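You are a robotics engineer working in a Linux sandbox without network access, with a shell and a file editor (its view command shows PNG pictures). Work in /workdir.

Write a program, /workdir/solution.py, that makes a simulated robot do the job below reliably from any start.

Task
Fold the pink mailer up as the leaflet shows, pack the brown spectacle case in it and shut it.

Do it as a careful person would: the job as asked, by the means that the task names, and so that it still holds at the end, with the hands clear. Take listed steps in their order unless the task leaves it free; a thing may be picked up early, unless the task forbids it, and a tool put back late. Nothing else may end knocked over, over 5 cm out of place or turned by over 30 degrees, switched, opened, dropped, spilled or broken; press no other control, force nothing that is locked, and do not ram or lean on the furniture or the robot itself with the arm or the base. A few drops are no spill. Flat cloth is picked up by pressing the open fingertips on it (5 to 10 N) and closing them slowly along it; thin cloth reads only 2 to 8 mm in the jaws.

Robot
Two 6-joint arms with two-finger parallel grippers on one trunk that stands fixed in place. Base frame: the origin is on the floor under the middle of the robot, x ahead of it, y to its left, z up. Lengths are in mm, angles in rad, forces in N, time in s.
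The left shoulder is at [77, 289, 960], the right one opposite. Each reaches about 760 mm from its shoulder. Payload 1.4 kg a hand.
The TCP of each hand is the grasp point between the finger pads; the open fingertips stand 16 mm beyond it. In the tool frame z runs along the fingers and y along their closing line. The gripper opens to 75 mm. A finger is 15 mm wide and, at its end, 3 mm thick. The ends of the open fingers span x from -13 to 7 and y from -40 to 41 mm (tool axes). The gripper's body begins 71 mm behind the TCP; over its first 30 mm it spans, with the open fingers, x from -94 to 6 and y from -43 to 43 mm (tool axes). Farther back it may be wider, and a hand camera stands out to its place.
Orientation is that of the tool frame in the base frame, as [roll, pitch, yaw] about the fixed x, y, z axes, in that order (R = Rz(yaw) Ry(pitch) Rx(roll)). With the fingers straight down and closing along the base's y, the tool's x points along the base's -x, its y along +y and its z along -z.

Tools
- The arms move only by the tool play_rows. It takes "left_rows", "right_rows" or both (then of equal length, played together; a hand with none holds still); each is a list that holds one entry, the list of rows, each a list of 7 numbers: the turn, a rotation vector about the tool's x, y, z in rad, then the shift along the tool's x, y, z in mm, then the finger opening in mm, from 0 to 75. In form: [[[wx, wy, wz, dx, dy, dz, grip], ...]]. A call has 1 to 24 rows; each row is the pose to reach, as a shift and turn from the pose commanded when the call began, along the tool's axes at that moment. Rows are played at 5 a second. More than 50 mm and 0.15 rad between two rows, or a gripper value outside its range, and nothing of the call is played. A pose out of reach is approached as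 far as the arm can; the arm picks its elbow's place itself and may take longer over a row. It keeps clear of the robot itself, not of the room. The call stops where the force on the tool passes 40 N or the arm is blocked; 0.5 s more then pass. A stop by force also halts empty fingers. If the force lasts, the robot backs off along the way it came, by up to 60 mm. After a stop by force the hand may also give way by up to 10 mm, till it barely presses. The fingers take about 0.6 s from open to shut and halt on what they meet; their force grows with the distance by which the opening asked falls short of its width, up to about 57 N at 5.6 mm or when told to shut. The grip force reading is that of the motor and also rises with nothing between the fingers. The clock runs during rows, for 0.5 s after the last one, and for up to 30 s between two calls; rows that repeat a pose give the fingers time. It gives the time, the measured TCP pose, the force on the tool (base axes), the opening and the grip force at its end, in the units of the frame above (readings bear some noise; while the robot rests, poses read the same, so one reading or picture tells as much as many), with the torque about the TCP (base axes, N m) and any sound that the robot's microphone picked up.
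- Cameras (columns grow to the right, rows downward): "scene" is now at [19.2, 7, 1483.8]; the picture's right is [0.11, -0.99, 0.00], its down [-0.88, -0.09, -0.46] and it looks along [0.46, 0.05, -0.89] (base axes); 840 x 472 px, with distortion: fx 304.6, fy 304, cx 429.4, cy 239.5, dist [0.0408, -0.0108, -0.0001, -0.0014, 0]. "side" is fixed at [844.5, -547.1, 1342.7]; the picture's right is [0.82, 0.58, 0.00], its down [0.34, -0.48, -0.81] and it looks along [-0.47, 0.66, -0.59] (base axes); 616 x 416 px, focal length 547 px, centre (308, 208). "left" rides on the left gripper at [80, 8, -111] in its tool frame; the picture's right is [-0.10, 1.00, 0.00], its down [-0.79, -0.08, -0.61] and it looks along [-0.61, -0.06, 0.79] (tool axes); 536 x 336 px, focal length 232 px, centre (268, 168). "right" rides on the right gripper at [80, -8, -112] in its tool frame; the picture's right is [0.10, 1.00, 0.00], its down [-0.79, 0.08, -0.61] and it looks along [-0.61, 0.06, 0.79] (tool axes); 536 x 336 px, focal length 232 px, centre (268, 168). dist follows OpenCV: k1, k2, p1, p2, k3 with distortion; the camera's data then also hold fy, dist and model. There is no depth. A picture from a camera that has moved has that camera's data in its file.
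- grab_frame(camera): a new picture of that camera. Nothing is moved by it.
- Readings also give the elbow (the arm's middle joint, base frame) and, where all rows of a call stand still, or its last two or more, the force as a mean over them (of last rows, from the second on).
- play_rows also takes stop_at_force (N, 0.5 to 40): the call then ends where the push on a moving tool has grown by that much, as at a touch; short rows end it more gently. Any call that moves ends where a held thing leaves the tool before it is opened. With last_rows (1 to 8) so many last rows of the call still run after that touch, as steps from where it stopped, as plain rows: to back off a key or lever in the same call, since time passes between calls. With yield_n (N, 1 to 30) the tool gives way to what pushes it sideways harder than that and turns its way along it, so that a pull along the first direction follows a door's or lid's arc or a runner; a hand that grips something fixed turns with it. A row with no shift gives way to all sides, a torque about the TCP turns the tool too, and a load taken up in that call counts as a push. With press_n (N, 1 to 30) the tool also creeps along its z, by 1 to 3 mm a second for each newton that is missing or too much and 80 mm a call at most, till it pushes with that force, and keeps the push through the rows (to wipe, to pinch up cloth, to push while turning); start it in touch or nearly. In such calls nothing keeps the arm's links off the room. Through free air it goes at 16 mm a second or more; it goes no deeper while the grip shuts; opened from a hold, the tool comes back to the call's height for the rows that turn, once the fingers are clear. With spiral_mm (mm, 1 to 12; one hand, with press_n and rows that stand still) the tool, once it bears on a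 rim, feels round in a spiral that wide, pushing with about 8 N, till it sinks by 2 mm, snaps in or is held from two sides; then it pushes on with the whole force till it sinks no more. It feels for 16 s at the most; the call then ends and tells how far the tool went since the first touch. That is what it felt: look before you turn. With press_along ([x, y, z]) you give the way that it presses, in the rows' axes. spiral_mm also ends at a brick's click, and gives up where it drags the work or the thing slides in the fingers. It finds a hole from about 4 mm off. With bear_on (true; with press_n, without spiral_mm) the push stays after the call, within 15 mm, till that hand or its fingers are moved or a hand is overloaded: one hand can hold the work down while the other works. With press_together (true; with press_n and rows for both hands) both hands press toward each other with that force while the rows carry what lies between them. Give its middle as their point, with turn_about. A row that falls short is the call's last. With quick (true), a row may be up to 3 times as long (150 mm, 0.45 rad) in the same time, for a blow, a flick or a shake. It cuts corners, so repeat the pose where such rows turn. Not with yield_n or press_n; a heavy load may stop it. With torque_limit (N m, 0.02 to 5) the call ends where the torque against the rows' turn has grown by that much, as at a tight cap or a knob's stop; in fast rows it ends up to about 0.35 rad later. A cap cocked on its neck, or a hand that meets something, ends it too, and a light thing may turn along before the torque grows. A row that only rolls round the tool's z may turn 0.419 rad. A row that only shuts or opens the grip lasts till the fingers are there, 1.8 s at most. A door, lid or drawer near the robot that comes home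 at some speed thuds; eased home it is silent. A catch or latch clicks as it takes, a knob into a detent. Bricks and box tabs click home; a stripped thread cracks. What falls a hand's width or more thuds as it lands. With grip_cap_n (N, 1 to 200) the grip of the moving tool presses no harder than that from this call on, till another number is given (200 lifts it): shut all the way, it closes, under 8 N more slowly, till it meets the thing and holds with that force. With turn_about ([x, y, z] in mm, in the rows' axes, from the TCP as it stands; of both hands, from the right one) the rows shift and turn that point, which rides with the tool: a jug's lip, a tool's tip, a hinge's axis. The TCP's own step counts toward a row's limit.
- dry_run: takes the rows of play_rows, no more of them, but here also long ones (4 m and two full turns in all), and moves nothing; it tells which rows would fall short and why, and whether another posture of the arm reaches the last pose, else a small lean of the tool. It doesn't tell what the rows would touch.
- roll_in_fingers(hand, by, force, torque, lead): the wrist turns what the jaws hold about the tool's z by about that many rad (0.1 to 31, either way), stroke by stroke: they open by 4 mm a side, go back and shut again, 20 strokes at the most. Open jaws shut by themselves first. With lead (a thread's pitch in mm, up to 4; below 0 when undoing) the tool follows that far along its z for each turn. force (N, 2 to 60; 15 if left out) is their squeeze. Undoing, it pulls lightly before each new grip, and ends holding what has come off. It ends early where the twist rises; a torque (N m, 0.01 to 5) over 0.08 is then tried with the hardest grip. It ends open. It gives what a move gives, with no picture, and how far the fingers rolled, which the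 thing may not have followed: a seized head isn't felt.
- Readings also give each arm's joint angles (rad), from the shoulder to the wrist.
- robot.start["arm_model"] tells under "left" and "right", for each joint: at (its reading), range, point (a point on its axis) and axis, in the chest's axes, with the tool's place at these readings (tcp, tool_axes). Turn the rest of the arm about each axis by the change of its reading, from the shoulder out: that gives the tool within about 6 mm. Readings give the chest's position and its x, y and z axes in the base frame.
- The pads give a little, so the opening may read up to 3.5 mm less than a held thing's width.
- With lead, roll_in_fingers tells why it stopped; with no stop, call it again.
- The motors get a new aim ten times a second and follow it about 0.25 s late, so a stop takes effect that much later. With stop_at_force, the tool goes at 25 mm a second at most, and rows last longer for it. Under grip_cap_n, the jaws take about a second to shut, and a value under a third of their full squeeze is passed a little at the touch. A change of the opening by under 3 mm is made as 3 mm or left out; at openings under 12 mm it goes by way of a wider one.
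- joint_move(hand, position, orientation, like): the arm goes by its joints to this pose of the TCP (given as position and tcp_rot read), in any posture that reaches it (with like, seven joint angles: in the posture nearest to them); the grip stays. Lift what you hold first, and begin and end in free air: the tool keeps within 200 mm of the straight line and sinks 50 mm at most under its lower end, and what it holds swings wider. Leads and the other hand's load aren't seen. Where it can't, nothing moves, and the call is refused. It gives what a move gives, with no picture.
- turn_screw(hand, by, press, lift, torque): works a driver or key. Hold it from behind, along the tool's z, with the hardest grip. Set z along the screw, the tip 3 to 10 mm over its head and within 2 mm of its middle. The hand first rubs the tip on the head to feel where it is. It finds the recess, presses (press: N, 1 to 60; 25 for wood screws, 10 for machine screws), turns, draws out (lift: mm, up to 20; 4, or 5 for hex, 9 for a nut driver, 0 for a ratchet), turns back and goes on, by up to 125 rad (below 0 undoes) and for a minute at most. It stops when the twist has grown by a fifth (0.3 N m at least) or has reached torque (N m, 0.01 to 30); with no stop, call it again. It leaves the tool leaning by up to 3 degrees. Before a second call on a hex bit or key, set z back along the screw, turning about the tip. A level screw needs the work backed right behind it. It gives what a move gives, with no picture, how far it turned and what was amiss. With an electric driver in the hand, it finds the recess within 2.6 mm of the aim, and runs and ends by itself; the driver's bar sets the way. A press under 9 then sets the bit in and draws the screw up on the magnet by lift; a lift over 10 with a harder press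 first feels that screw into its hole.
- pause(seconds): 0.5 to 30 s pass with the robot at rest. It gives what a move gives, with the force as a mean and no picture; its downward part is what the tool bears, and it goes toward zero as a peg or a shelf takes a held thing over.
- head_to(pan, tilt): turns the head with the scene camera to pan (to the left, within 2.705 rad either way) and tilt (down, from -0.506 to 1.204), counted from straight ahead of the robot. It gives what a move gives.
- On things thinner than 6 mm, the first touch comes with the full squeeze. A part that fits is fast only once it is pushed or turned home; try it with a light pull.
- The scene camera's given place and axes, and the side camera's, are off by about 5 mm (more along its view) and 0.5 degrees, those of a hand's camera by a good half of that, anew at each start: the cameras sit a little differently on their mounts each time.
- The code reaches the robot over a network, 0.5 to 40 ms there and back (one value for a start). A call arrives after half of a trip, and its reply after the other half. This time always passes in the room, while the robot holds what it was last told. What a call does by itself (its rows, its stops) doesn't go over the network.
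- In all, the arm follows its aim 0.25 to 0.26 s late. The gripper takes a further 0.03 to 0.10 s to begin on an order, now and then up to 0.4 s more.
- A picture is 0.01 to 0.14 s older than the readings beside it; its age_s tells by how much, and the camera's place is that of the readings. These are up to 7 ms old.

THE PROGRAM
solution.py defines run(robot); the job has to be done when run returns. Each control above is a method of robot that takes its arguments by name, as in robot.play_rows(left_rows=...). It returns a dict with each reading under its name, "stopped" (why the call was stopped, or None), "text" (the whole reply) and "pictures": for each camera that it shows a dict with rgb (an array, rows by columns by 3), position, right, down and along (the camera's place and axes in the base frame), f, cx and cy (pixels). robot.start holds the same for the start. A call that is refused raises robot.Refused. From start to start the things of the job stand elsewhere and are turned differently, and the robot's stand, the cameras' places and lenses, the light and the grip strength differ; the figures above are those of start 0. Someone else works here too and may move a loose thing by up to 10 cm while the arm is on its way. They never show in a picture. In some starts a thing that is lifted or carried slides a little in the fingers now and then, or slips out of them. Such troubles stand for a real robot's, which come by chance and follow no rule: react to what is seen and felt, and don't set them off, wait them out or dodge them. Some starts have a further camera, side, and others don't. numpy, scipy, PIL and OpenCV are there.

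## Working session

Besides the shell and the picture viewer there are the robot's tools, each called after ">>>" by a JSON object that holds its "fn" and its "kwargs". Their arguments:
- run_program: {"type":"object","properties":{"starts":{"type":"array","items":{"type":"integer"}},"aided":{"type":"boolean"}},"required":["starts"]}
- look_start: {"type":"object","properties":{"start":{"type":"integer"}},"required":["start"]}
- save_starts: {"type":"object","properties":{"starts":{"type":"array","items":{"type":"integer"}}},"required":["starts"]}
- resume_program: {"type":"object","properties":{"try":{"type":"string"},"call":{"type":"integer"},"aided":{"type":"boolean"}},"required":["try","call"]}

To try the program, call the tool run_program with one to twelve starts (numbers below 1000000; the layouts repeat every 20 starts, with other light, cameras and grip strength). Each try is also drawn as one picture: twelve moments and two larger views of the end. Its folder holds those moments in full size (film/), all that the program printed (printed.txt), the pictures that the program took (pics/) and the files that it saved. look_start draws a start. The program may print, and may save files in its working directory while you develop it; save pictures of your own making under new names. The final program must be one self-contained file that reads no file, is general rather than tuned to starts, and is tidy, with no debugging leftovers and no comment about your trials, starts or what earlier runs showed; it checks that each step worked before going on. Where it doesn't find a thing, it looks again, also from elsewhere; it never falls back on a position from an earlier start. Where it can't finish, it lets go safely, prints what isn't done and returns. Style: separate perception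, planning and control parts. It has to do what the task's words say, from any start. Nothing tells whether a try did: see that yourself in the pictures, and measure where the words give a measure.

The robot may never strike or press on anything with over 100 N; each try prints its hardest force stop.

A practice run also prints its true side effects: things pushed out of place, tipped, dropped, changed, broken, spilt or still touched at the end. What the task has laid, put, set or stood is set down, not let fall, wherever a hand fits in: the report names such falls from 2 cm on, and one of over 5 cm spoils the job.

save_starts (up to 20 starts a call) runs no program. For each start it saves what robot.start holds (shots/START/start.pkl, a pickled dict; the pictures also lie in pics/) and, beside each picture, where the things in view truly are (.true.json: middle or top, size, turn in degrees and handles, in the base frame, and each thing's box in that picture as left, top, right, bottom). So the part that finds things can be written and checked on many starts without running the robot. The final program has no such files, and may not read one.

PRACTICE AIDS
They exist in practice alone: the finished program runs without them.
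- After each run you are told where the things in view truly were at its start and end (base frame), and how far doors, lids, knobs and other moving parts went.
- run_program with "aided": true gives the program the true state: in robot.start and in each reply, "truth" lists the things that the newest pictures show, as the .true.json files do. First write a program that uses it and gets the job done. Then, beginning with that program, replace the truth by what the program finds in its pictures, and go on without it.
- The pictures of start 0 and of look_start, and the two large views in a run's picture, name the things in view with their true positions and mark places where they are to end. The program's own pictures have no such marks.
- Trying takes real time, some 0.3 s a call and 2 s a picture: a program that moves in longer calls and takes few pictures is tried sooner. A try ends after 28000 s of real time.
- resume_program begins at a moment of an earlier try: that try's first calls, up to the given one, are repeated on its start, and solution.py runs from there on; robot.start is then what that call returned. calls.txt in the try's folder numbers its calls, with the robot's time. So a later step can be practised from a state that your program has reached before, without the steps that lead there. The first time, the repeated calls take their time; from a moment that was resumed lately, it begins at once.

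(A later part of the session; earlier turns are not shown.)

>>> {"fn": "resume_program", "kwargs": {"try": "046_start0", "call": 303, "aided": true}}

```text
start 0: the program crashed; ended at 490 s after 0 calls; force stops 0; side effects: none; picture: runs/056_start0/film.png
truly, at the start (base frame, mm): pink mailer middle [401.0, 27.0, 741.0], turned -80.0 degrees; brown spectacle case middle [606.0, -123.0, 756.0], turned -175.0 degrees; pink mailer inside top [405.0, 28.0, 743.0], turned -80.0 degrees; pink mailer left front ear middle [301.0, 131.0, 741.0], turned to -0.0 degrees (shut 90.0, open 0.0); pink mailer left outer wall middle [380.0, 149.0, 741.0], turned to -0.0 degrees (shut 90.0, open 0.0); pink mailer front wall middle [321.0, 13.0, 741.0], turned to 0.0 degrees (shut 90.0, open 0.0); pink mailer left wall top middle [375.0, 178.0, 741.0], turned to 0.0 degrees (shut 90.0, open 0.0); pink mailer left inner wall middle [370.0, 206.0, 741.0], turned to 0.0 degrees (shut 90.0, open 0.0); pink mailer right front ear middle [342.0, -105.0, 741.0], turned to -0.0 degrees (shut 90.0, open 0.0); pink mailer left back ear middle [460.0, 159.0, 741.0], turned to 0.0 degrees (shut 90.0, open 0.0); pink mailer right wall top middle [428.0, -123.0, 741.0], turned to 0.0 degrees (shut 90.0, open 0.0); pink mailer right outer wall middle [423.0, -95.0, 741.0], turned to -0.0 degrees (shut 90.0, open 0.0); pink mailer back wall middle [482.0, 41.0, 741.0], turned to -0.0 degrees (shut 90.0, open 0.0); pink mailer right inner wall middle [433.0, -151.0, 741.0], turned to 0.0 degrees (shut 90.0, open 0.0); pink mailer left lid wing middle [544.0, 159.0, 741.0], turned to 0.0 degrees (shut 90.0, open 0.0); pink mailer right back ear middle [501.0, -77.0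, 741.0], turned to 0.0 degrees (shut 90.0, open 0.0)
truly, at the end (base frame, mm): pink mailer middle [402.0, -27.0, 741.0], turned -77.0 degrees; brown spectacle case middle [620.0, -301.0, 756.0], turned 173.0 degrees; pink mailer inside top [406.0, -26.0, 743.0], turned -77.0 degrees; pink mailer left lid wing middle [459.0, 94.0, 846.0], turned to -0.4 degrees (shut 90.0, open 0.0); pink mailer right lid wing middle [506.0, -112.0, 846.0], turned to 0.0 degrees (shut 90.0, open 0.0); pink mailer right front ear middle [358.0, -155.0, 766.0], turned to -36.6 degrees (shut 90.0, open 0.0); pink mailer tuck flap middle [500.0, -5.0, 919.0], turned to -0.0 degrees (shut 90.0, open 0.0); pink mailer right inner wall middle [442.0, -202.0, 750.0], turned to 20.4 degrees (shut 90.0, open 0.0); pink mailer right wall top middle [436.0, -176.0, 742.0], turned to -0.3 degrees (shut 90.0, open 0.0); pink mailer right outer wall middle [429.0, -148.0, 742.0], turned to 0.2 degrees (shut 90.0, open 0.0); pink mailer left back ear middle [438.0, 103.0, 765.0], turned to -3.4 degrees (shut 90.0, open 0.0); pink mailer lid middle [482.0, -9.0, 844.0], turned to 0.1 degrees (shut 90.0, open 0.0); pink mailer right back ear middle [491.0, -130.0, 765.0], turned to -3.4 degrees (shut 90.0, open 0.0); pink mailer left inner wall middle [362.0, 148.0, 749.0], turned to 16.9 degrees (shut 90.0, open 0.0); pink mailer left wall top middle [368.0, 122.0, 742.0], turned to -0.5 degrees (shut 90.0, open 0.0); pink mailer left outer wall middle [374.0, 94.0, 742.0], turned to 0.1 degrees (shut 90.0, open 0.0)
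truly, parts that move: pink mailer left front ear turns from 90 (shut) to 0 (open) degrees: -0 at the start, -76.4 to -0 on the way, -38.6 at the end; pink mailer left outer wall turns from 90 (shut) to 0 (open) degrees: -0 at the start, -0 to 0.3 on the way, 0.1 at the end; pink mailer front wall turns from 90 (shut) to 0 (open) degrees: 0 at the start, 0 to 160.3 on the way, 90 at the end; pink mailer left wall top turns from 90 (shut) to 0 (open) degrees: 0 at the start, -0.5 to 0 on the way, -0.5 at the end; pink mailer left inner wall turns from 90 (shut) to 0 (open) degrees: 0 at the start, 0 to 16.9 on the way, 16.9 at the end; pink mailer right front ear turns from 90 (shut) to 0 (open) degrees: -0 at the start, -71 to -0 on the way, -36.6 at the end; pink mailer left back ear turns from 90 (shut) to 0 (open) degrees: 0 at the start, -3.4 to 0 on the way, -3.4 at the end; pink mailer right wall top turns from 90 (shut) to 0 (open) degrees: 0 at the start, -0.3 to 0 on the way, -0.3 at the end
Traceback (most recent call last):
  File "solution.py", line 1615, in run
    b = bench = restore(robot, '/workdir/runs/046_start0/s10.pkl')
                ~~~~~~~^^^^^^^^^^^^^^^^^^^^^^^^^^^^^^^^^^^^^^^^^^^
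  File "solution.py", line 1570, in restore
    assert abs(d.get('clock', robot.start['clock']) - robot.start['clock']) < .3, 'wrong call'
           ^^^^^^^^^^^^^^^^^^^^^^^^^^^^^^^^^^^^^^^^^^^^^^^^^^^^^^^^^^^^^^^^^^^^^
AssertionError: wrong call
```

```bash
/workdir/last
```

```text
/workdir/runs/056_start0
                ~~~~~~~^^^^^^^^^^^^^^^^^^^^^^^^^^^^^^^^^^^^^^^^^^^
  File "solution.py", line 1570, in restore
    assert abs(d.get('clock', robot.start['clock']) - robot.start['clock']) < .3, 'wrong call'
           ^^^^^^^^^^^^^^^^^^^^^^^^^^^^^^^^^^^^^^^^^^^^^^^^^^^^^^^^^^^^^^^^^^^^^
AssertionError: wrong callcat: /workdir/runs/056_start0/out.txt: No such file or directory
```

```bash
cd /workdir; ls; ls src; wc -l src/*.py; cat src/mk; cat src/x_b.py; ls runs | tail -15
```

```text
__pycache__
dev
last
pics
runs
shots
solution.py
src
start0
chk.py
dbg.py
dbg_run.py
dry.py
lib.py
mk
p1_maths.py
p2_model.py
p3_arm.py
p4_vision.py
p5_control.py
p6_plan.py
p7_job.py
p8_steps.py
rs.sh
x_a.py
x_b.py
x_cal.py
   78 src/chk.py
  101 src/dbg.py
    4 src/dbg_run.py
   54 src/dry.py
    2 src/lib.py
   86 src/p1_maths.py
  126 src/p2_model.py
   91 src/p3_arm.py
  305 src/p4_vision.py
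  196 src/p5_control.py
  367 src/p6_plan.py
  120 src/p7_job.py
  217 src/p8_steps.py
   18 src/x_a.py
    9 src/x_b.py
   24 src/x_cal.py
 1798 total
#!/bin/sh
cd /workdir/src; cat p[1-9]_*.py dbg.py dbg_run.py "$@" > ../solution.py; python3 -m py_compile ../solution.py
def run(robot):
    b = bench = restore(robot, '/workdir/runs/046_start0/s10.pkl')
    try:
        TRUTH['verbose'] = 0
        b.angles['left front ear'] = -37
        fold_ears(b, 'left', ['left back ear', 'left front ear'])
        fold_ears(b, 'right', ['right back ear', 'right front ear'])
        crease_side_wall(b, 'right')
    except Trouble as e: print('TROUBLE', e)
047_start0
048_start0
049_start0
049_start1
049_start2
049_start4
049_start6
049_start7
050_start1
051_start1
052_start1
053_start1
054_start1
055_start1
056_start0
```

```bash
cd /workdir/src; cat p1_maths.py p2_model.py p3_arm.py
```

```text
"""Fold a roll-end mailer, pack a spectacle case in it and shut it, with two arms.

Lengths are in mm, forces in N; angles are in degrees, but for the joints (rad).
The mailer's frame has its origin on the table under the middle of the base,
x toward the mailer's right, y toward its lid and z up.
"""
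import re
from itertools import product

import cv2
import numpy as np
from scipy.ndimage import binary_fill_holes, distance_transform_edt, map_coordinates
from scipy.optimize import least_squares
from scipy.spatial.transform import Rotation

# ------------------------------------------------------------------ maths

X, Y, Z = np.eye(3)


def unit(v):
    v = np.asarray(v, float)
    return v / np.linalg.norm(v)


def cos(degrees):
    return np.cos(np.radians(degrees))


def sin(degrees):
    return np.sin(np.radians(degrees))


def rotation(vector):
    """The matrix of a rotation vector in rad."""
    return cv2.Rodrigues(np.asarray(vector, float))[0]


def turn(axis, degrees):
    return rotation(np.asarray(axis) * np.radians(degrees))


def rotation_vector(matrix):
    return Rotation.from_matrix(matrix).as_rotvec()


def pose(matrix, position):
    result = np.eye(4)
    result[:3, :3], result[:3, 3] = matrix, position
    return result


def inverse(frame):
    return pose(frame[:3, :3].T, -frame[:3, :3].T @ frame[:3, 3])


def apply(frame, points):
    return np.asarray(points, float) @ frame[:3, :3].T + frame[:3, 3]


def nudge(change):
    """The pose for a turn (three values in degrees) and a shift (three values)."""
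    return pose(rotation(np.radians(change[:3])), change[3:6])


def difference(a, b):
    """The nudge that leads from pose a to pose b."""
    step = inverse(a) @ b
    return np.r_[np.degrees(rotation_vector(step[:3, :3])), step[:3, 3]]


def between(a, b, share):
    return a @ nudge(difference(a, b) * share)


def bearing(vector):
    return np.degrees(np.arctan2(vector[1], vector[0]))


def heading(frame):
    return bearing(frame[:3, 0])


def wrap(degrees):
    return (degrees + 180) % 360 - 180


# ------------------------------------------------------------------ the mailer

TABLE_Z = 740.0
BOARD = 2.8


def on_table(x, y, yaw):
    return pose(turn(Z, yaw), [x, y, TABLE_Z])


def blank_panels():
    """name: (parent, a point on the crease, way out from the crease, outline), all flat."""
    def mirrored(half):
        return half + [(-x, y) for x, y in half[::-1]]

    notch = [(10 * sin(a), -108 + 10 * cos(a)) for a in (15, 40, 65, 90)]
    tuck = [(84, 217.5), (84, 242), (82, 251), (77, 257.5), (70, 261.5), (62, 262.5)]
    ear = [(95, 58.5), (146, 59), (149, 62), (149, 90), (137, 98), (124, 104), (95, 106.5)]
    wing = [(87.5, 110.5), (100, 115), (111, 124), (124, 142), (130.5, 159), (130.5, 196),
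            (87.5, 211)]
    panels = {
        "base": (None, 0 * X, 0 * X, mirrored([(98, -56.5), (98, 56.5)])),
        "front": ("base", -56.5 * Y, -Y, mirrored(notch + [(95, -108), (95, -56.5)])),
        "back": ("base", 56.5 * Y, Y, mirrored([(95, 56.5), (95, 107.5)])),
        "lid": ("back", 107.5 * Y, Y, mirrored([(87.5, 107.5), (87.5, 217.5)])),
        "tuck": ("lid", 217.5 * Y, Y, mirrored(tuck)),
    }
    for side, s in (("left", -1), ("right", 1)):
        def add(name, parent, x, outline, t=1):
            outline = [(s * a, t * b) for a, b in outline][::s * t]
            panels[f"{side} {name}"] = (parent, s * x * X, s * X, outline)

        add("outer", "base", 98, [(98, -56.5), (149.5, -56.5), (149.5, 56.5), (98, 56.5)])
        add("top", f"{side} outer", 149.5, [(149.5, -55), (156.5, -54), (156.5, 54), (149.5, 55)])
        add("inner", f"{side} top", 156.5,
            [(156.5, -54), (206.5, -51.5), (206.5, 51.5), (156.5, 54)])
        add("front ear", "front", 95, ear, -1)
        add("back ear", "back", 95, ear)
        add("wing", "lid", 87.5, wing)
    return panels


PANELS = blank_panels()
NAMES = list(PANELS)
CASE = np.array([150, 52, 32.0])
BLANK_REACH = 280


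def panel_poses(angles):
    """Takes each panel's flat coordinates (z from mid-board) into the mailer's frame."""
    poses = {"base": pose(np.eye(3), Z * BOARD / 2)}
    for name, (parent, crease, out, _) in PANELS.items():
        if parent:
            fold = turn((out[1], -out[0], 0), angles.get(name, 0))
            poses[name] = poses[parent] @ pose(fold, crease - fold @ crease)
    return np.array(list(poses.values()))


def crease_lines(poses):
    """A point on each panel's crease and the axis that it folds about, in the poses' frame."""
    points = np.array([apply(p, panel[1]) for p, panel in zip(poses, PANELS.values())])
    axes = np.array([p[:3, :3] @ np.cross(panel[2], Z) for p, panel in zip(poses, PANELS.values())])
    return points, axes


def carries(name, other):
    """Whether folding the first panel moves the other one."""
    return other is not None and (other == name or carries(name, PANELS[other][0]))


CARRIES = np.array([[carries(name, other) for other in NAMES] for name in NAMES])


def crease_moment(name, angle, rest):
    """About what it takes (N mm) to hold a crease at an angle; it keeps a set past 9 degrees."""
    stiffness = 1.2 if "ear" in name else 2.5 if " " in name else 5.5
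    return stiffness * (angle - max(rest, 0.545 * (angle - 9)))


def blank_map():
    """The flat blank at 2 px a mm, each panel drawn with its index, -1 around it."""
    labels = np.full((4 * BLANK_REACH,) * 2, -1, np.int32)
    for index, panel in enumerate(PANELS.values()):
        corners = np.round((np.array(panel[3]) + BLANK_REACH) * 2).astype(np.int32)
        cv2.fillPoly(labels, [corners], index)
    return labels


def blank_edges():
    """Points along every panel's outline: panel index, place and outward normal."""
    indices, points, normals = [], [], []
    for index, panel in enumerate(PANELS.values()):
        corners = np.c_[panel[3], np.zeros(len(panel[3]))]
        for a, b in zip(corners, np.roll(corners, -1, 0)):
            count = max(1, int(np.linalg.norm(b - a) / 4))
            for share in (np.arange(count) + 0.5) / count:
                indices.append(index)
                points.append(a + (b - a) * share)
                normals.append(unit(np.cross(b - a, Z)))
    return np.array(indices), np.array(points), np.array(normals)


BLANK_MAP = blank_map()
EDGE_PANEL, EDGE_POINT, EDGE_NORMAL = blank_edges()


def panel_at(points):
    """The panel index at flat coordinates, -1 off the blank."""
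    cells = np.clip(np.round((points[..., :2] + BLANK_REACH) * 2), 0, len(BLANK_MAP) - 1)
    cells = cells.astype(int)
    return BLANK_MAP[cells[..., 1], cells[..., 0]]


def first_hit(poses, eye, points):
    """For sight lines from the eye through the points: the first panel met, or -1."""
    nearest, hit = np.full(len(points), np.inf), np.full(len(points), -1)
    for index, frame in enumerate(poses):
        local = inverse(frame)
        start = apply(local, eye)
        way = apply(local, points) - start
        depth = (np.sign(start[2]) * BOARD / 2 - start[2]) / np.where(way[:, 2] == 0, 1e-9, way[:, 2])
        met = (depth > 0) & (depth < nearest) & (panel_at(start + way * depth[:, None]) == index)
        nearest[met], hit[met] = depth[met], index
    return hit


# ------------------------------------------------------------------ the arms' model

SIDES = {"left": 1, "right": -1}
OPEN = 75.0
TIP = np.array([2.0, 0, 16])
APEXES = np.array([[4.3, -40.2, 16], [4.3, 40.2, 16]])
STIFFNESS = np.array([80, 80, 80, 10, 10, 10.0])
BACKLASH = np.radians([0.14, 0.05, 0.03, 0.04, 0.07, 0.05])


class Arm:
    """Kinematics of one arm, with the errors that its own camera has shown."""
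    JOINTS = [0, 1, 3, 4, 5, 6]
    ERROR_SPREAD = np.array([0.8, 0.8, 0.8, 2, 2, 4, 0.3, 0.3, 0.3, 2, 2, 4])

    def __init__(self, start, side):
        model = start["arm_model"][side]
        chest = pose(np.array(start["chest axes"]).T, start["chest position"])
        self.side = side
        self.home = np.array(model["at"])[self.JOINTS]
        self.limits = np.array(model["range"])[self.JOINTS].T + [[0.05], [-0.05]]
        self.points = apply(chest, np.array(model["point"])[self.JOINTS])
        self.axes = [unit(chest[:3, :3] @ model["axis"][j]) for j in self.JOINTS]
        tool = Rotation.from_matrix(np.array(model["tool_axes"]).T).as_matrix()
        self.tool = chest @ pose(tool, model["tcp"])
        self.errors = np.zeros(len(self.ERROR_SPREAD))
        self.mount = inverse(read_pose(start, side)) @ camera_pose(start["pictures"][side])

    def chain(self, joints):
        """The tool's pose, and a point on each joint's axis with its direction."""
        frame, points, axes = np.eye(4), [], []
        for point, axis, angle in zip(self.points, self.axes, joints - self.home):
            points.append(apply(frame, point))
            axes.append(frame[:3, :3] @ axis)
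            step = rotation(axis * angle)
            frame = frame @ pose(step, point - step @ point)
        return frame @ self.tool, np.array(points), np.array(axes)

    def jacobian(self, joints):
        frame, points, axes = self.chain(joints)
        return frame, np.vstack([np.cross(axes, frame[:3, 3] - points).T, axes.T])

    def true_pose(self, joints):
        return self.chain(joints + np.radians(self.errors[:6]))[0]

    def true_mount(self):
        return self.mount @ nudge(self.errors[6:])

    def true_camera(self, joints):
        return self.true_pose(joints) @ self.true_mount()

    def solve(self, goal, joints, true=True):
        """The joint readings nearest to the given ones for a pose, and by how much they miss."""
        weights = np.array([1, 1, 1, 200, 200, 200.0])
        for _ in range(40):
            frame, jacobian = self.jacobian(joints + true * np.radians(self.errors[:6]))
            miss = weights * np.r_[goal[:3, 3] - frame[:3, 3],
                                   rotation_vector(goal[:3, :3] @ frame[:3, :3].T)]
            if np.linalg.norm(miss) < 0.05:
                break
            jacobian = jacobian * weights[:, None]
            step = np.linalg.solve(jacobian.T @ jacobian + 25 * np.eye(6), jacobian.T @ miss)
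            joints = np.clip(joints + step * min(1, 0.4 / np.abs(step).max()), *self.limits)
        return joints, np.linalg.norm(miss)

    def read_joints(self, reading):
        joints = np.array(reading[f"{self.side}_joint angles"])[self.JOINTS]
        return self.solve(read_pose(reading, self.side), joints, true=False)[0]


def read_pose(reading, side):
    return pose(Rotation.from_euler("xyz", reading[f"{side}_tcp_rot"]).as_matrix(),
                reading[f"{side}_position"])


def camera_pose(picture):
    axes = np.c_[picture["right"], picture["down"], picture["along"]]
    return pose(Rotation.from_matrix(axes).as_matrix(), picture["position"])


def finger_corners(side, opening):
    """The hull of one finger in the tool's frame; side is +1 or -1 along its y."""
    sections = ((16, -2, 2.5), (0, -15, 6), (-20, -33, 14), (-40, -59, 22), (-56, -92, 28))
    return np.array([(x, side * (opening / 2 + y), z)
                     for z, back, thick in sections for x in (back, 8) for y in (0, thick)])


PALM = np.array([(x, y, z) for x in (-100, 10) for y in (-45, 45) for z in (-56, -90)])
CAMERA_BODY = np.array([(x, y, z) for x in (55, 100) for y in (-30, 30) for z in (-84, -135)])
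```

```bash
cd /workdir/src; cat p5_control.py p7_job.py
```

```text
# ------------------------------------------------------------------ control


class Trouble(Exception):
    """A step of the job can't be done."""


NO_LOAD = np.zeros((2, 3))


class Way:
    """One stage of a hand's path: its pose, its opening, and the force that a point of it exerts.

    drive is the direction in which it has to push harder if that point lags behind.
    """

    def __init__(self, tool, opening=None, point=TIP, force=(0, 0, 0), drive=(0, 0, 0)):
        self.tool, self.opening, self.point = tool, opening, point
        self.force, self.drive = np.array(force, float), np.array(drive, float)

    def place(self):
        return apply(self.tool, self.point)

    def shifted(self, shift):
        return Way(pose(np.eye(3), shift) @ self.tool, self.opening, self.point)

    def raised(self, height):
        return self.shifted(Z * height)

    def backed(self, length):
        return self.shifted(-self.tool[:3, 2] * length)

    def pushing(self, more, drive=0):
        return Way(self.tool, self.opening, self.point, self.force + more, self.drive + drive)


def rows_between(a, b):
    change = difference(a, b)
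    return 1 + int(max(np.linalg.norm(change[3:]) / 45, np.linalg.norm(change[:3]) / 8))


def in_step(paths):
    """Both hands' lists as one list of pairs, the shorter one drawn out."""
    length = max(map(len, paths.values()))
    return [{side: path[max((k + 1) * len(path) // length - 1, 0)] for side, path in paths.items()}
            for k in range(length)]


class Hands:
    """Moves both soft arms, making up for their sag, their friction and the loads wanted."""
    FRICTION = np.radians([0.36, 0.72, 0.5, 0.36, 0.48, 0.36])
    SAG = np.radians([0, 0.05, -0.12, 0.03, -0.03, 0])

    def __init__(self, robot):
        self.robot, self.reading = robot, robot.start
        self.arms = {side: Arm(robot.start, side) for side in SIDES}
        self.commanded = {side: read_pose(robot.start, side) for side in SIDES}
        self.sense = {side: np.zeros(6) for side in SIDES}
        self.aim = {side: self.joints(side) for side in SIDES}
        self.goal = dict(self.aim)
        self.load = dict.fromkeys(SIDES, NO_LOAD)
        self.opening = dict.fromkeys(SIDES, OPEN)
        self.astray, self.unsure = set(), set()

    def joints(self, side):
        return self.arms[side].read_joints(self.reading) - BACKLASH * self.sense[side]

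    def tool(self, side):
        return self.arms[side].true_pose(self.joints(side))

    def width(self, side):
        return self.reading[f"{side}_grip_width"]

    def trace(self, side, frame, ways, step):
        """The joint angles, load and opening at even steps along straight stages."""
        arm, joints = self.arms[side], self.goal[side]
        last, stages = (arm.true_pose(joints), self.load[side], self.opening[side]), []
        for way in ways:
            tool, force = frame @ way.tool, frame[:3, :3] @ way.force
            load = np.array([force, np.cross(tool[:3, :3] @ way.point, force)])
            opening = last[2] if way.opening is None else way.opening
            change = difference(last[0], tool)
            count = 1 + int(max(np.linalg.norm(change[3:]) / step, np.linalg.norm(change[:3]) / 7,
                                np.linalg.norm(force - last[1][0]) / 4, abs(opening - last[2]) / 25))
            for share in np.arange(1, count + 1) / count:
                joints, miss = arm.solve(last[0] @ nudge(change * share), joints)
                if miss > 3:
                    raise Trouble(f"the {side} hand can't reach its place")
                stages.append((joints, last[1] + (load - last[1]) * share,
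                               last[2] + (opening - last[2]) * share))
            last = (tool, load, opening)
        return stages

    def follow(self, frame, paths, step=12, grip=None, **options):
        """Each hand named passes through its ways, which are given in the frame."""
        for side in self.astray & set(paths):
            self.set_anew(side)
        paths = {side: self.trace(side, frame, ways, step) for side, ways in paths.items()}
        if grip is not None:
            paths = {side: [(joints, load, grip) for joints, load, _ in stages]
                     for side, stages in paths.items()}
        self.play(paths, **options)

    def drive(self, frame, paths, step=6, most=14):
        """Follows the ways one by one, pushing harder or less hard by how far each hand lags."""
        extra = dict.fromkeys(paths, 0.0)
        for ways in zip(*paths.values()):
            ways = dict(zip(paths, ways))
            self.follow(frame, {side: [way.pushing(way.drive * extra[side])]
                                for side, way in ways.items()}, step)
            for side, way in ways.items():
                lag = (way.place() - apply(inverse(frame) @ self.tool(side), way.point)) @ way.drive
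                extra[side] = np.clip(extra[side] + 0.22 * lag, -way.force @ way.drive, most)
                self.on_step(side, frame, way, extra[side])

    def on_step(self, *a): pass

    def grip(self, side, opening, cap=200, rows=3):
        self.play({side: [(self.goal[side], self.load[side], opening)] * rows}, grip_cap_n=cap)

    def swing(self, **goals):
        """Each hand named goes by its joints to a (joint angles, opening), in free air."""
        paths = {}
        for side, (joints, opening) in goals.items():
            if side in self.astray | self.unsure:
                self.set_anew(side)
            count = 1 + int(np.abs((joints - self.goal[side]) * [2, 2, 2, 1, 1, 1]).max() / 0.12)
            paths[side] = [(self.goal[side] + (joints - self.goal[side]) * (k + 1) / count,
                            NO_LOAD, opening) for k in range(count)]
        self.play(paths)

    def set_anew(self, side):
        """After a move that fell short, gives the arm a known aim again: just above itself."""
        arm = self.arms[side]
        tool = pose(np.eye(3), Z * 10) @ read_pose(self.reading, side)
        self.reading = self.robot.joint_move(
            hand=side, position=tool[:3, 3].tolist(), like=self.reading[f"{side}_joint angles"],
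            orientation=Rotation.from_matrix(tool[:3, :3]).as_euler("xyz").tolist())
        self.commanded[side], self.sense[side], self.load[side] = tool, np.zeros(6), NO_LOAD
        self.aim[side] = self.goal[side] = arm.solve(tool, self.joints(side), true=False)[0]
        self.astray.discard(side)
        self.unsure.discard(side)

    def aims(self, side, stages):
        """What to ask of the joints so that they come to the stages' angles and loads."""
        arm, result = self.arms[side], []
        for joints, load, opening in stages:
            change = joints - self.goal[side]
            self.sense[side] = np.where(np.abs(change) > 0.001, np.sign(change), self.sense[side])
            lead = arm.jacobian(joints)[1].T @ load.ravel() / 1000 / STIFFNESS
            aim = np.clip(joints + lead + self.FRICTION * self.sense[side] + self.SAG, *arm.limits)
            count = rows_between(arm.chain(self.aim[side])[0], arm.chain(aim)[0])
            result += [(arm.chain(self.aim[side] + (aim - self.aim[side]) * (k + 1) / count)[0],
                        opening) for k in range(count)]
            self.aim[side], self.goal[side] = aim, joints
            self.load[side], self.opening[side] = load, opening
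        return result

    def row(self, side, tool, opening):
        step = difference(self.commanded[side], tool)
        return [*np.radians(step[:3]).tolist(), *step[3:].tolist(), float(opening)]

    def play(self, paths, **options):
        """Plays the stages, going on when a flap leaves the jaws and giving up at any other stop."""
        queue = in_step({side: self.aims(side, stages) for side, stages in paths.items()})
        while queue:
            batch = [step for step in queue[:24] if step.keys() == queue[0].keys()]
            rows = {f"{side}_rows": [[self.row(side, *step[side]) for step in batch]] for side in batch[0]}
            self.reading = self.robot.play_rows(**rows, **options)
            self.on_reply()
            stop = self.reading["stopped"]
            if stop and "left the tool" in stop:
                row = re.search(r"row (\d+)", stop)
                queue = queue[int(row[1]) - 1 if row else 0:]
                queue = self.taking_up(queue[0]) + queue[1:]
            elif stop or "out of reach" in self.reading["text"]:
                self.astray.update(SIDES)
                raise Trouble(stop or "a hand fell short of its place")
            else:
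                self.commanded.update({side: tool for side, (tool, _) in batch[-1].items()})
                queue = queue[len(batch):]

    def taking_up(self, step):
        """The steps by which both hands regain their aims, which a stop has set to their readings."""
        paths = {}
        for side in SIDES:
            now, held = read_pose(self.reading, side), self.arms[side].chain(self.aim[side])[0]
            tool, opening = step.get(side, (held, self.opening[side]))
            count = rows_between(now, tool)
            paths[side] = [(between(now, tool, (k + 1) / count), opening) for k in range(count)]
            self.commanded[side] = now
        self.unsure.update(SIDES)
        return in_step(paths)

    def on_reply(self): pass


# ------------------------------------------------------------------ hands and eyes together

ROOM = np.eye(4)
OTHER = {"left": "right", "right": "left"}
LOOKOUTS = {"left": 205, "right": -30}


class Bench:
    """The hands and cameras, with what is known about the mailer."""

    def __init__(self, robot):
        self.robot, self.hands = robot, Hands(robot)
        self.arms = self.hands.arms
        self.frame, self.angles, self.table = None, {}, None
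        self.watching, self.entries = set(), {}
        self.scene = camera_pose(robot.start["pictures"]["scene"])
        self.table_colour = dict.fromkeys(["scene", *SIDES])

    def rest(self, *sides):
        self.watching -= set(sides)
        self.hands.swing(**{side: (rest_joints(self.arms[side]), OPEN) for side in sides})

    def withdraw(self, *sides):
        """The hands go to where their cameras overlook the mailer."""
        target, yaw = apply(self.frame, [0, 20, 20]), heading(self.frame)
        self.hands.swing(**{side: (lookout_joints(self.arms[side], target, yaw + LOOKOUTS[side]), OPEN)
                            for side in sides})
        self.watching |= set(sides)

    def view(self, camera):
        """A new picture, with the hands masked out."""
        self.shot = self.robot.grab_frame(camera=camera)
        place = (self.scene if camera == "scene"
                 else self.arms[camera].true_camera(self.hands.joints(camera)))
        view = View(self.shot["pictures"][camera], place, self.table_colour[camera])
        self.table_colour[camera] = view.table_colour
        for side in SIDES:
            width = self.hands.width(side)
            for part in (finger_corners(1, width), finger_corners(-1, width), PALM, CAMERA_BODY):
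                if side != camera or part is not CAMERA_BODY:
                    view.hide(apply(self.hands.tool(side), part))
        return view

    def survey(self):
        """Finds the flat blank and learns the errors of the arms and cameras from views of it."""
        self.rest(*SIDES)
        scene = self.view("scene")
        frame = Fit([scene], find_blank(scene)[0], {}, [0.01, 0.01, 4, 10, 10, 0.01]).frame
        sightings = {side: [] for side in SIDES}
        for side, arm in self.arms.items():
            for joints in survey_joints(arm, frame):
                self.hands.swing(**{side: (joints, OPEN)})
                view = self.view(side)
                guess, _ = find_blank(view, heading(frame) + np.arange(-12, 13, 3))
                fit = Fit([view], guess, {}, [4, 4, 4, 15, 15, 15], reaches=(24, 16, 8, 4, 2.5))
                if fit.share > 0.75:
                    sightings[side].append(Sighting(self.hands.joints(side), view, fit))
            self.rest(side)
        self.frame, miss = calibrate(self.arms, sightings, frame)
        print('calibrated', [len(s) for s in sightings.values()], round(miss, 2))
        scene.slack = np.array([0.5, 0.5, 0.5, 6, 6, 8])
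        self.scene = scene.camera = Fit([scene], self.frame, {}, np.full(6, 0.01)).cameras[0]
        self.table = find_table(scene, self.frame)

    def look(self, shift=12):
        """Takes the hands off and finds the mailer and its angles anew."""
        self.withdraw(*SIDES)
        views = [self.view(camera) for camera in ("left", "right", "scene")]
        for view in views:
            view.slack = np.array([0.2, 0.2, 0.2, 1.5, 1.5, 1.5])
        self.views = views
        self.estimate(views, shift)

    def estimate(self, views, shift):
        fit = Fit(views, self.frame, self.angles, [0.01, 0.01, shift / 3, shift, shift, 0.01])
        self.frame = fit.frame
        return fit

    def approach(self, frame=None, **ways):
        """Each hand named goes by its joints to a way in free air."""
        if self.watching - set(ways):
            self.rest(*self.watching - set(ways))
        self.watching, goals = set(), {}
        for side, way in ways.items():
            arm = self.arms[side]
            joints, miss = arm.solve((self.frame if frame is None else frame) @ way.tool, arm.home)
            if miss > 3:
                raise Trouble(f"the {side} hand can't reach its place")
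            goals[side] = (joints, way.opening)
        self.hands.swing(**goals)

    def move(self, side, ways, **options):
        self.hands.follow(self.frame, {side: ways}, **options)

    def move_both(self, **paths):
        self.hands.follow(self.frame, paths)

    def drive(self, most=14, **paths):
        self.hands.drive(self.frame, paths, most=most)

    def hold(self, side, ways):
        self.approach(**{side: ways[0]})
        self.move(side, ways[1:])
        self.entries[side] = ways[:-1]

    def here(self, side, point=TIP):
        """The way that a hand has truly come to."""
        return Way(inverse(self.frame) @ self.hands.tool(side), self.hands.opening[side], point)

    def leave(self, side):
        """The hand stops pushing, lifts a little and goes out by the way that it came."""
        way = self.here(side)
        self.move(side, [way, way.raised(8), self.entries[side][0]])

    def rise(self, height, *sides):
        """The hands stop pushing and go straight up from where they are."""
        here = {side: Way(self.hands.tool(side)) for side in sides}
        self.hands.follow(ROOM, {side: [way, way.raised(height)] for side, way in here.items()})
```

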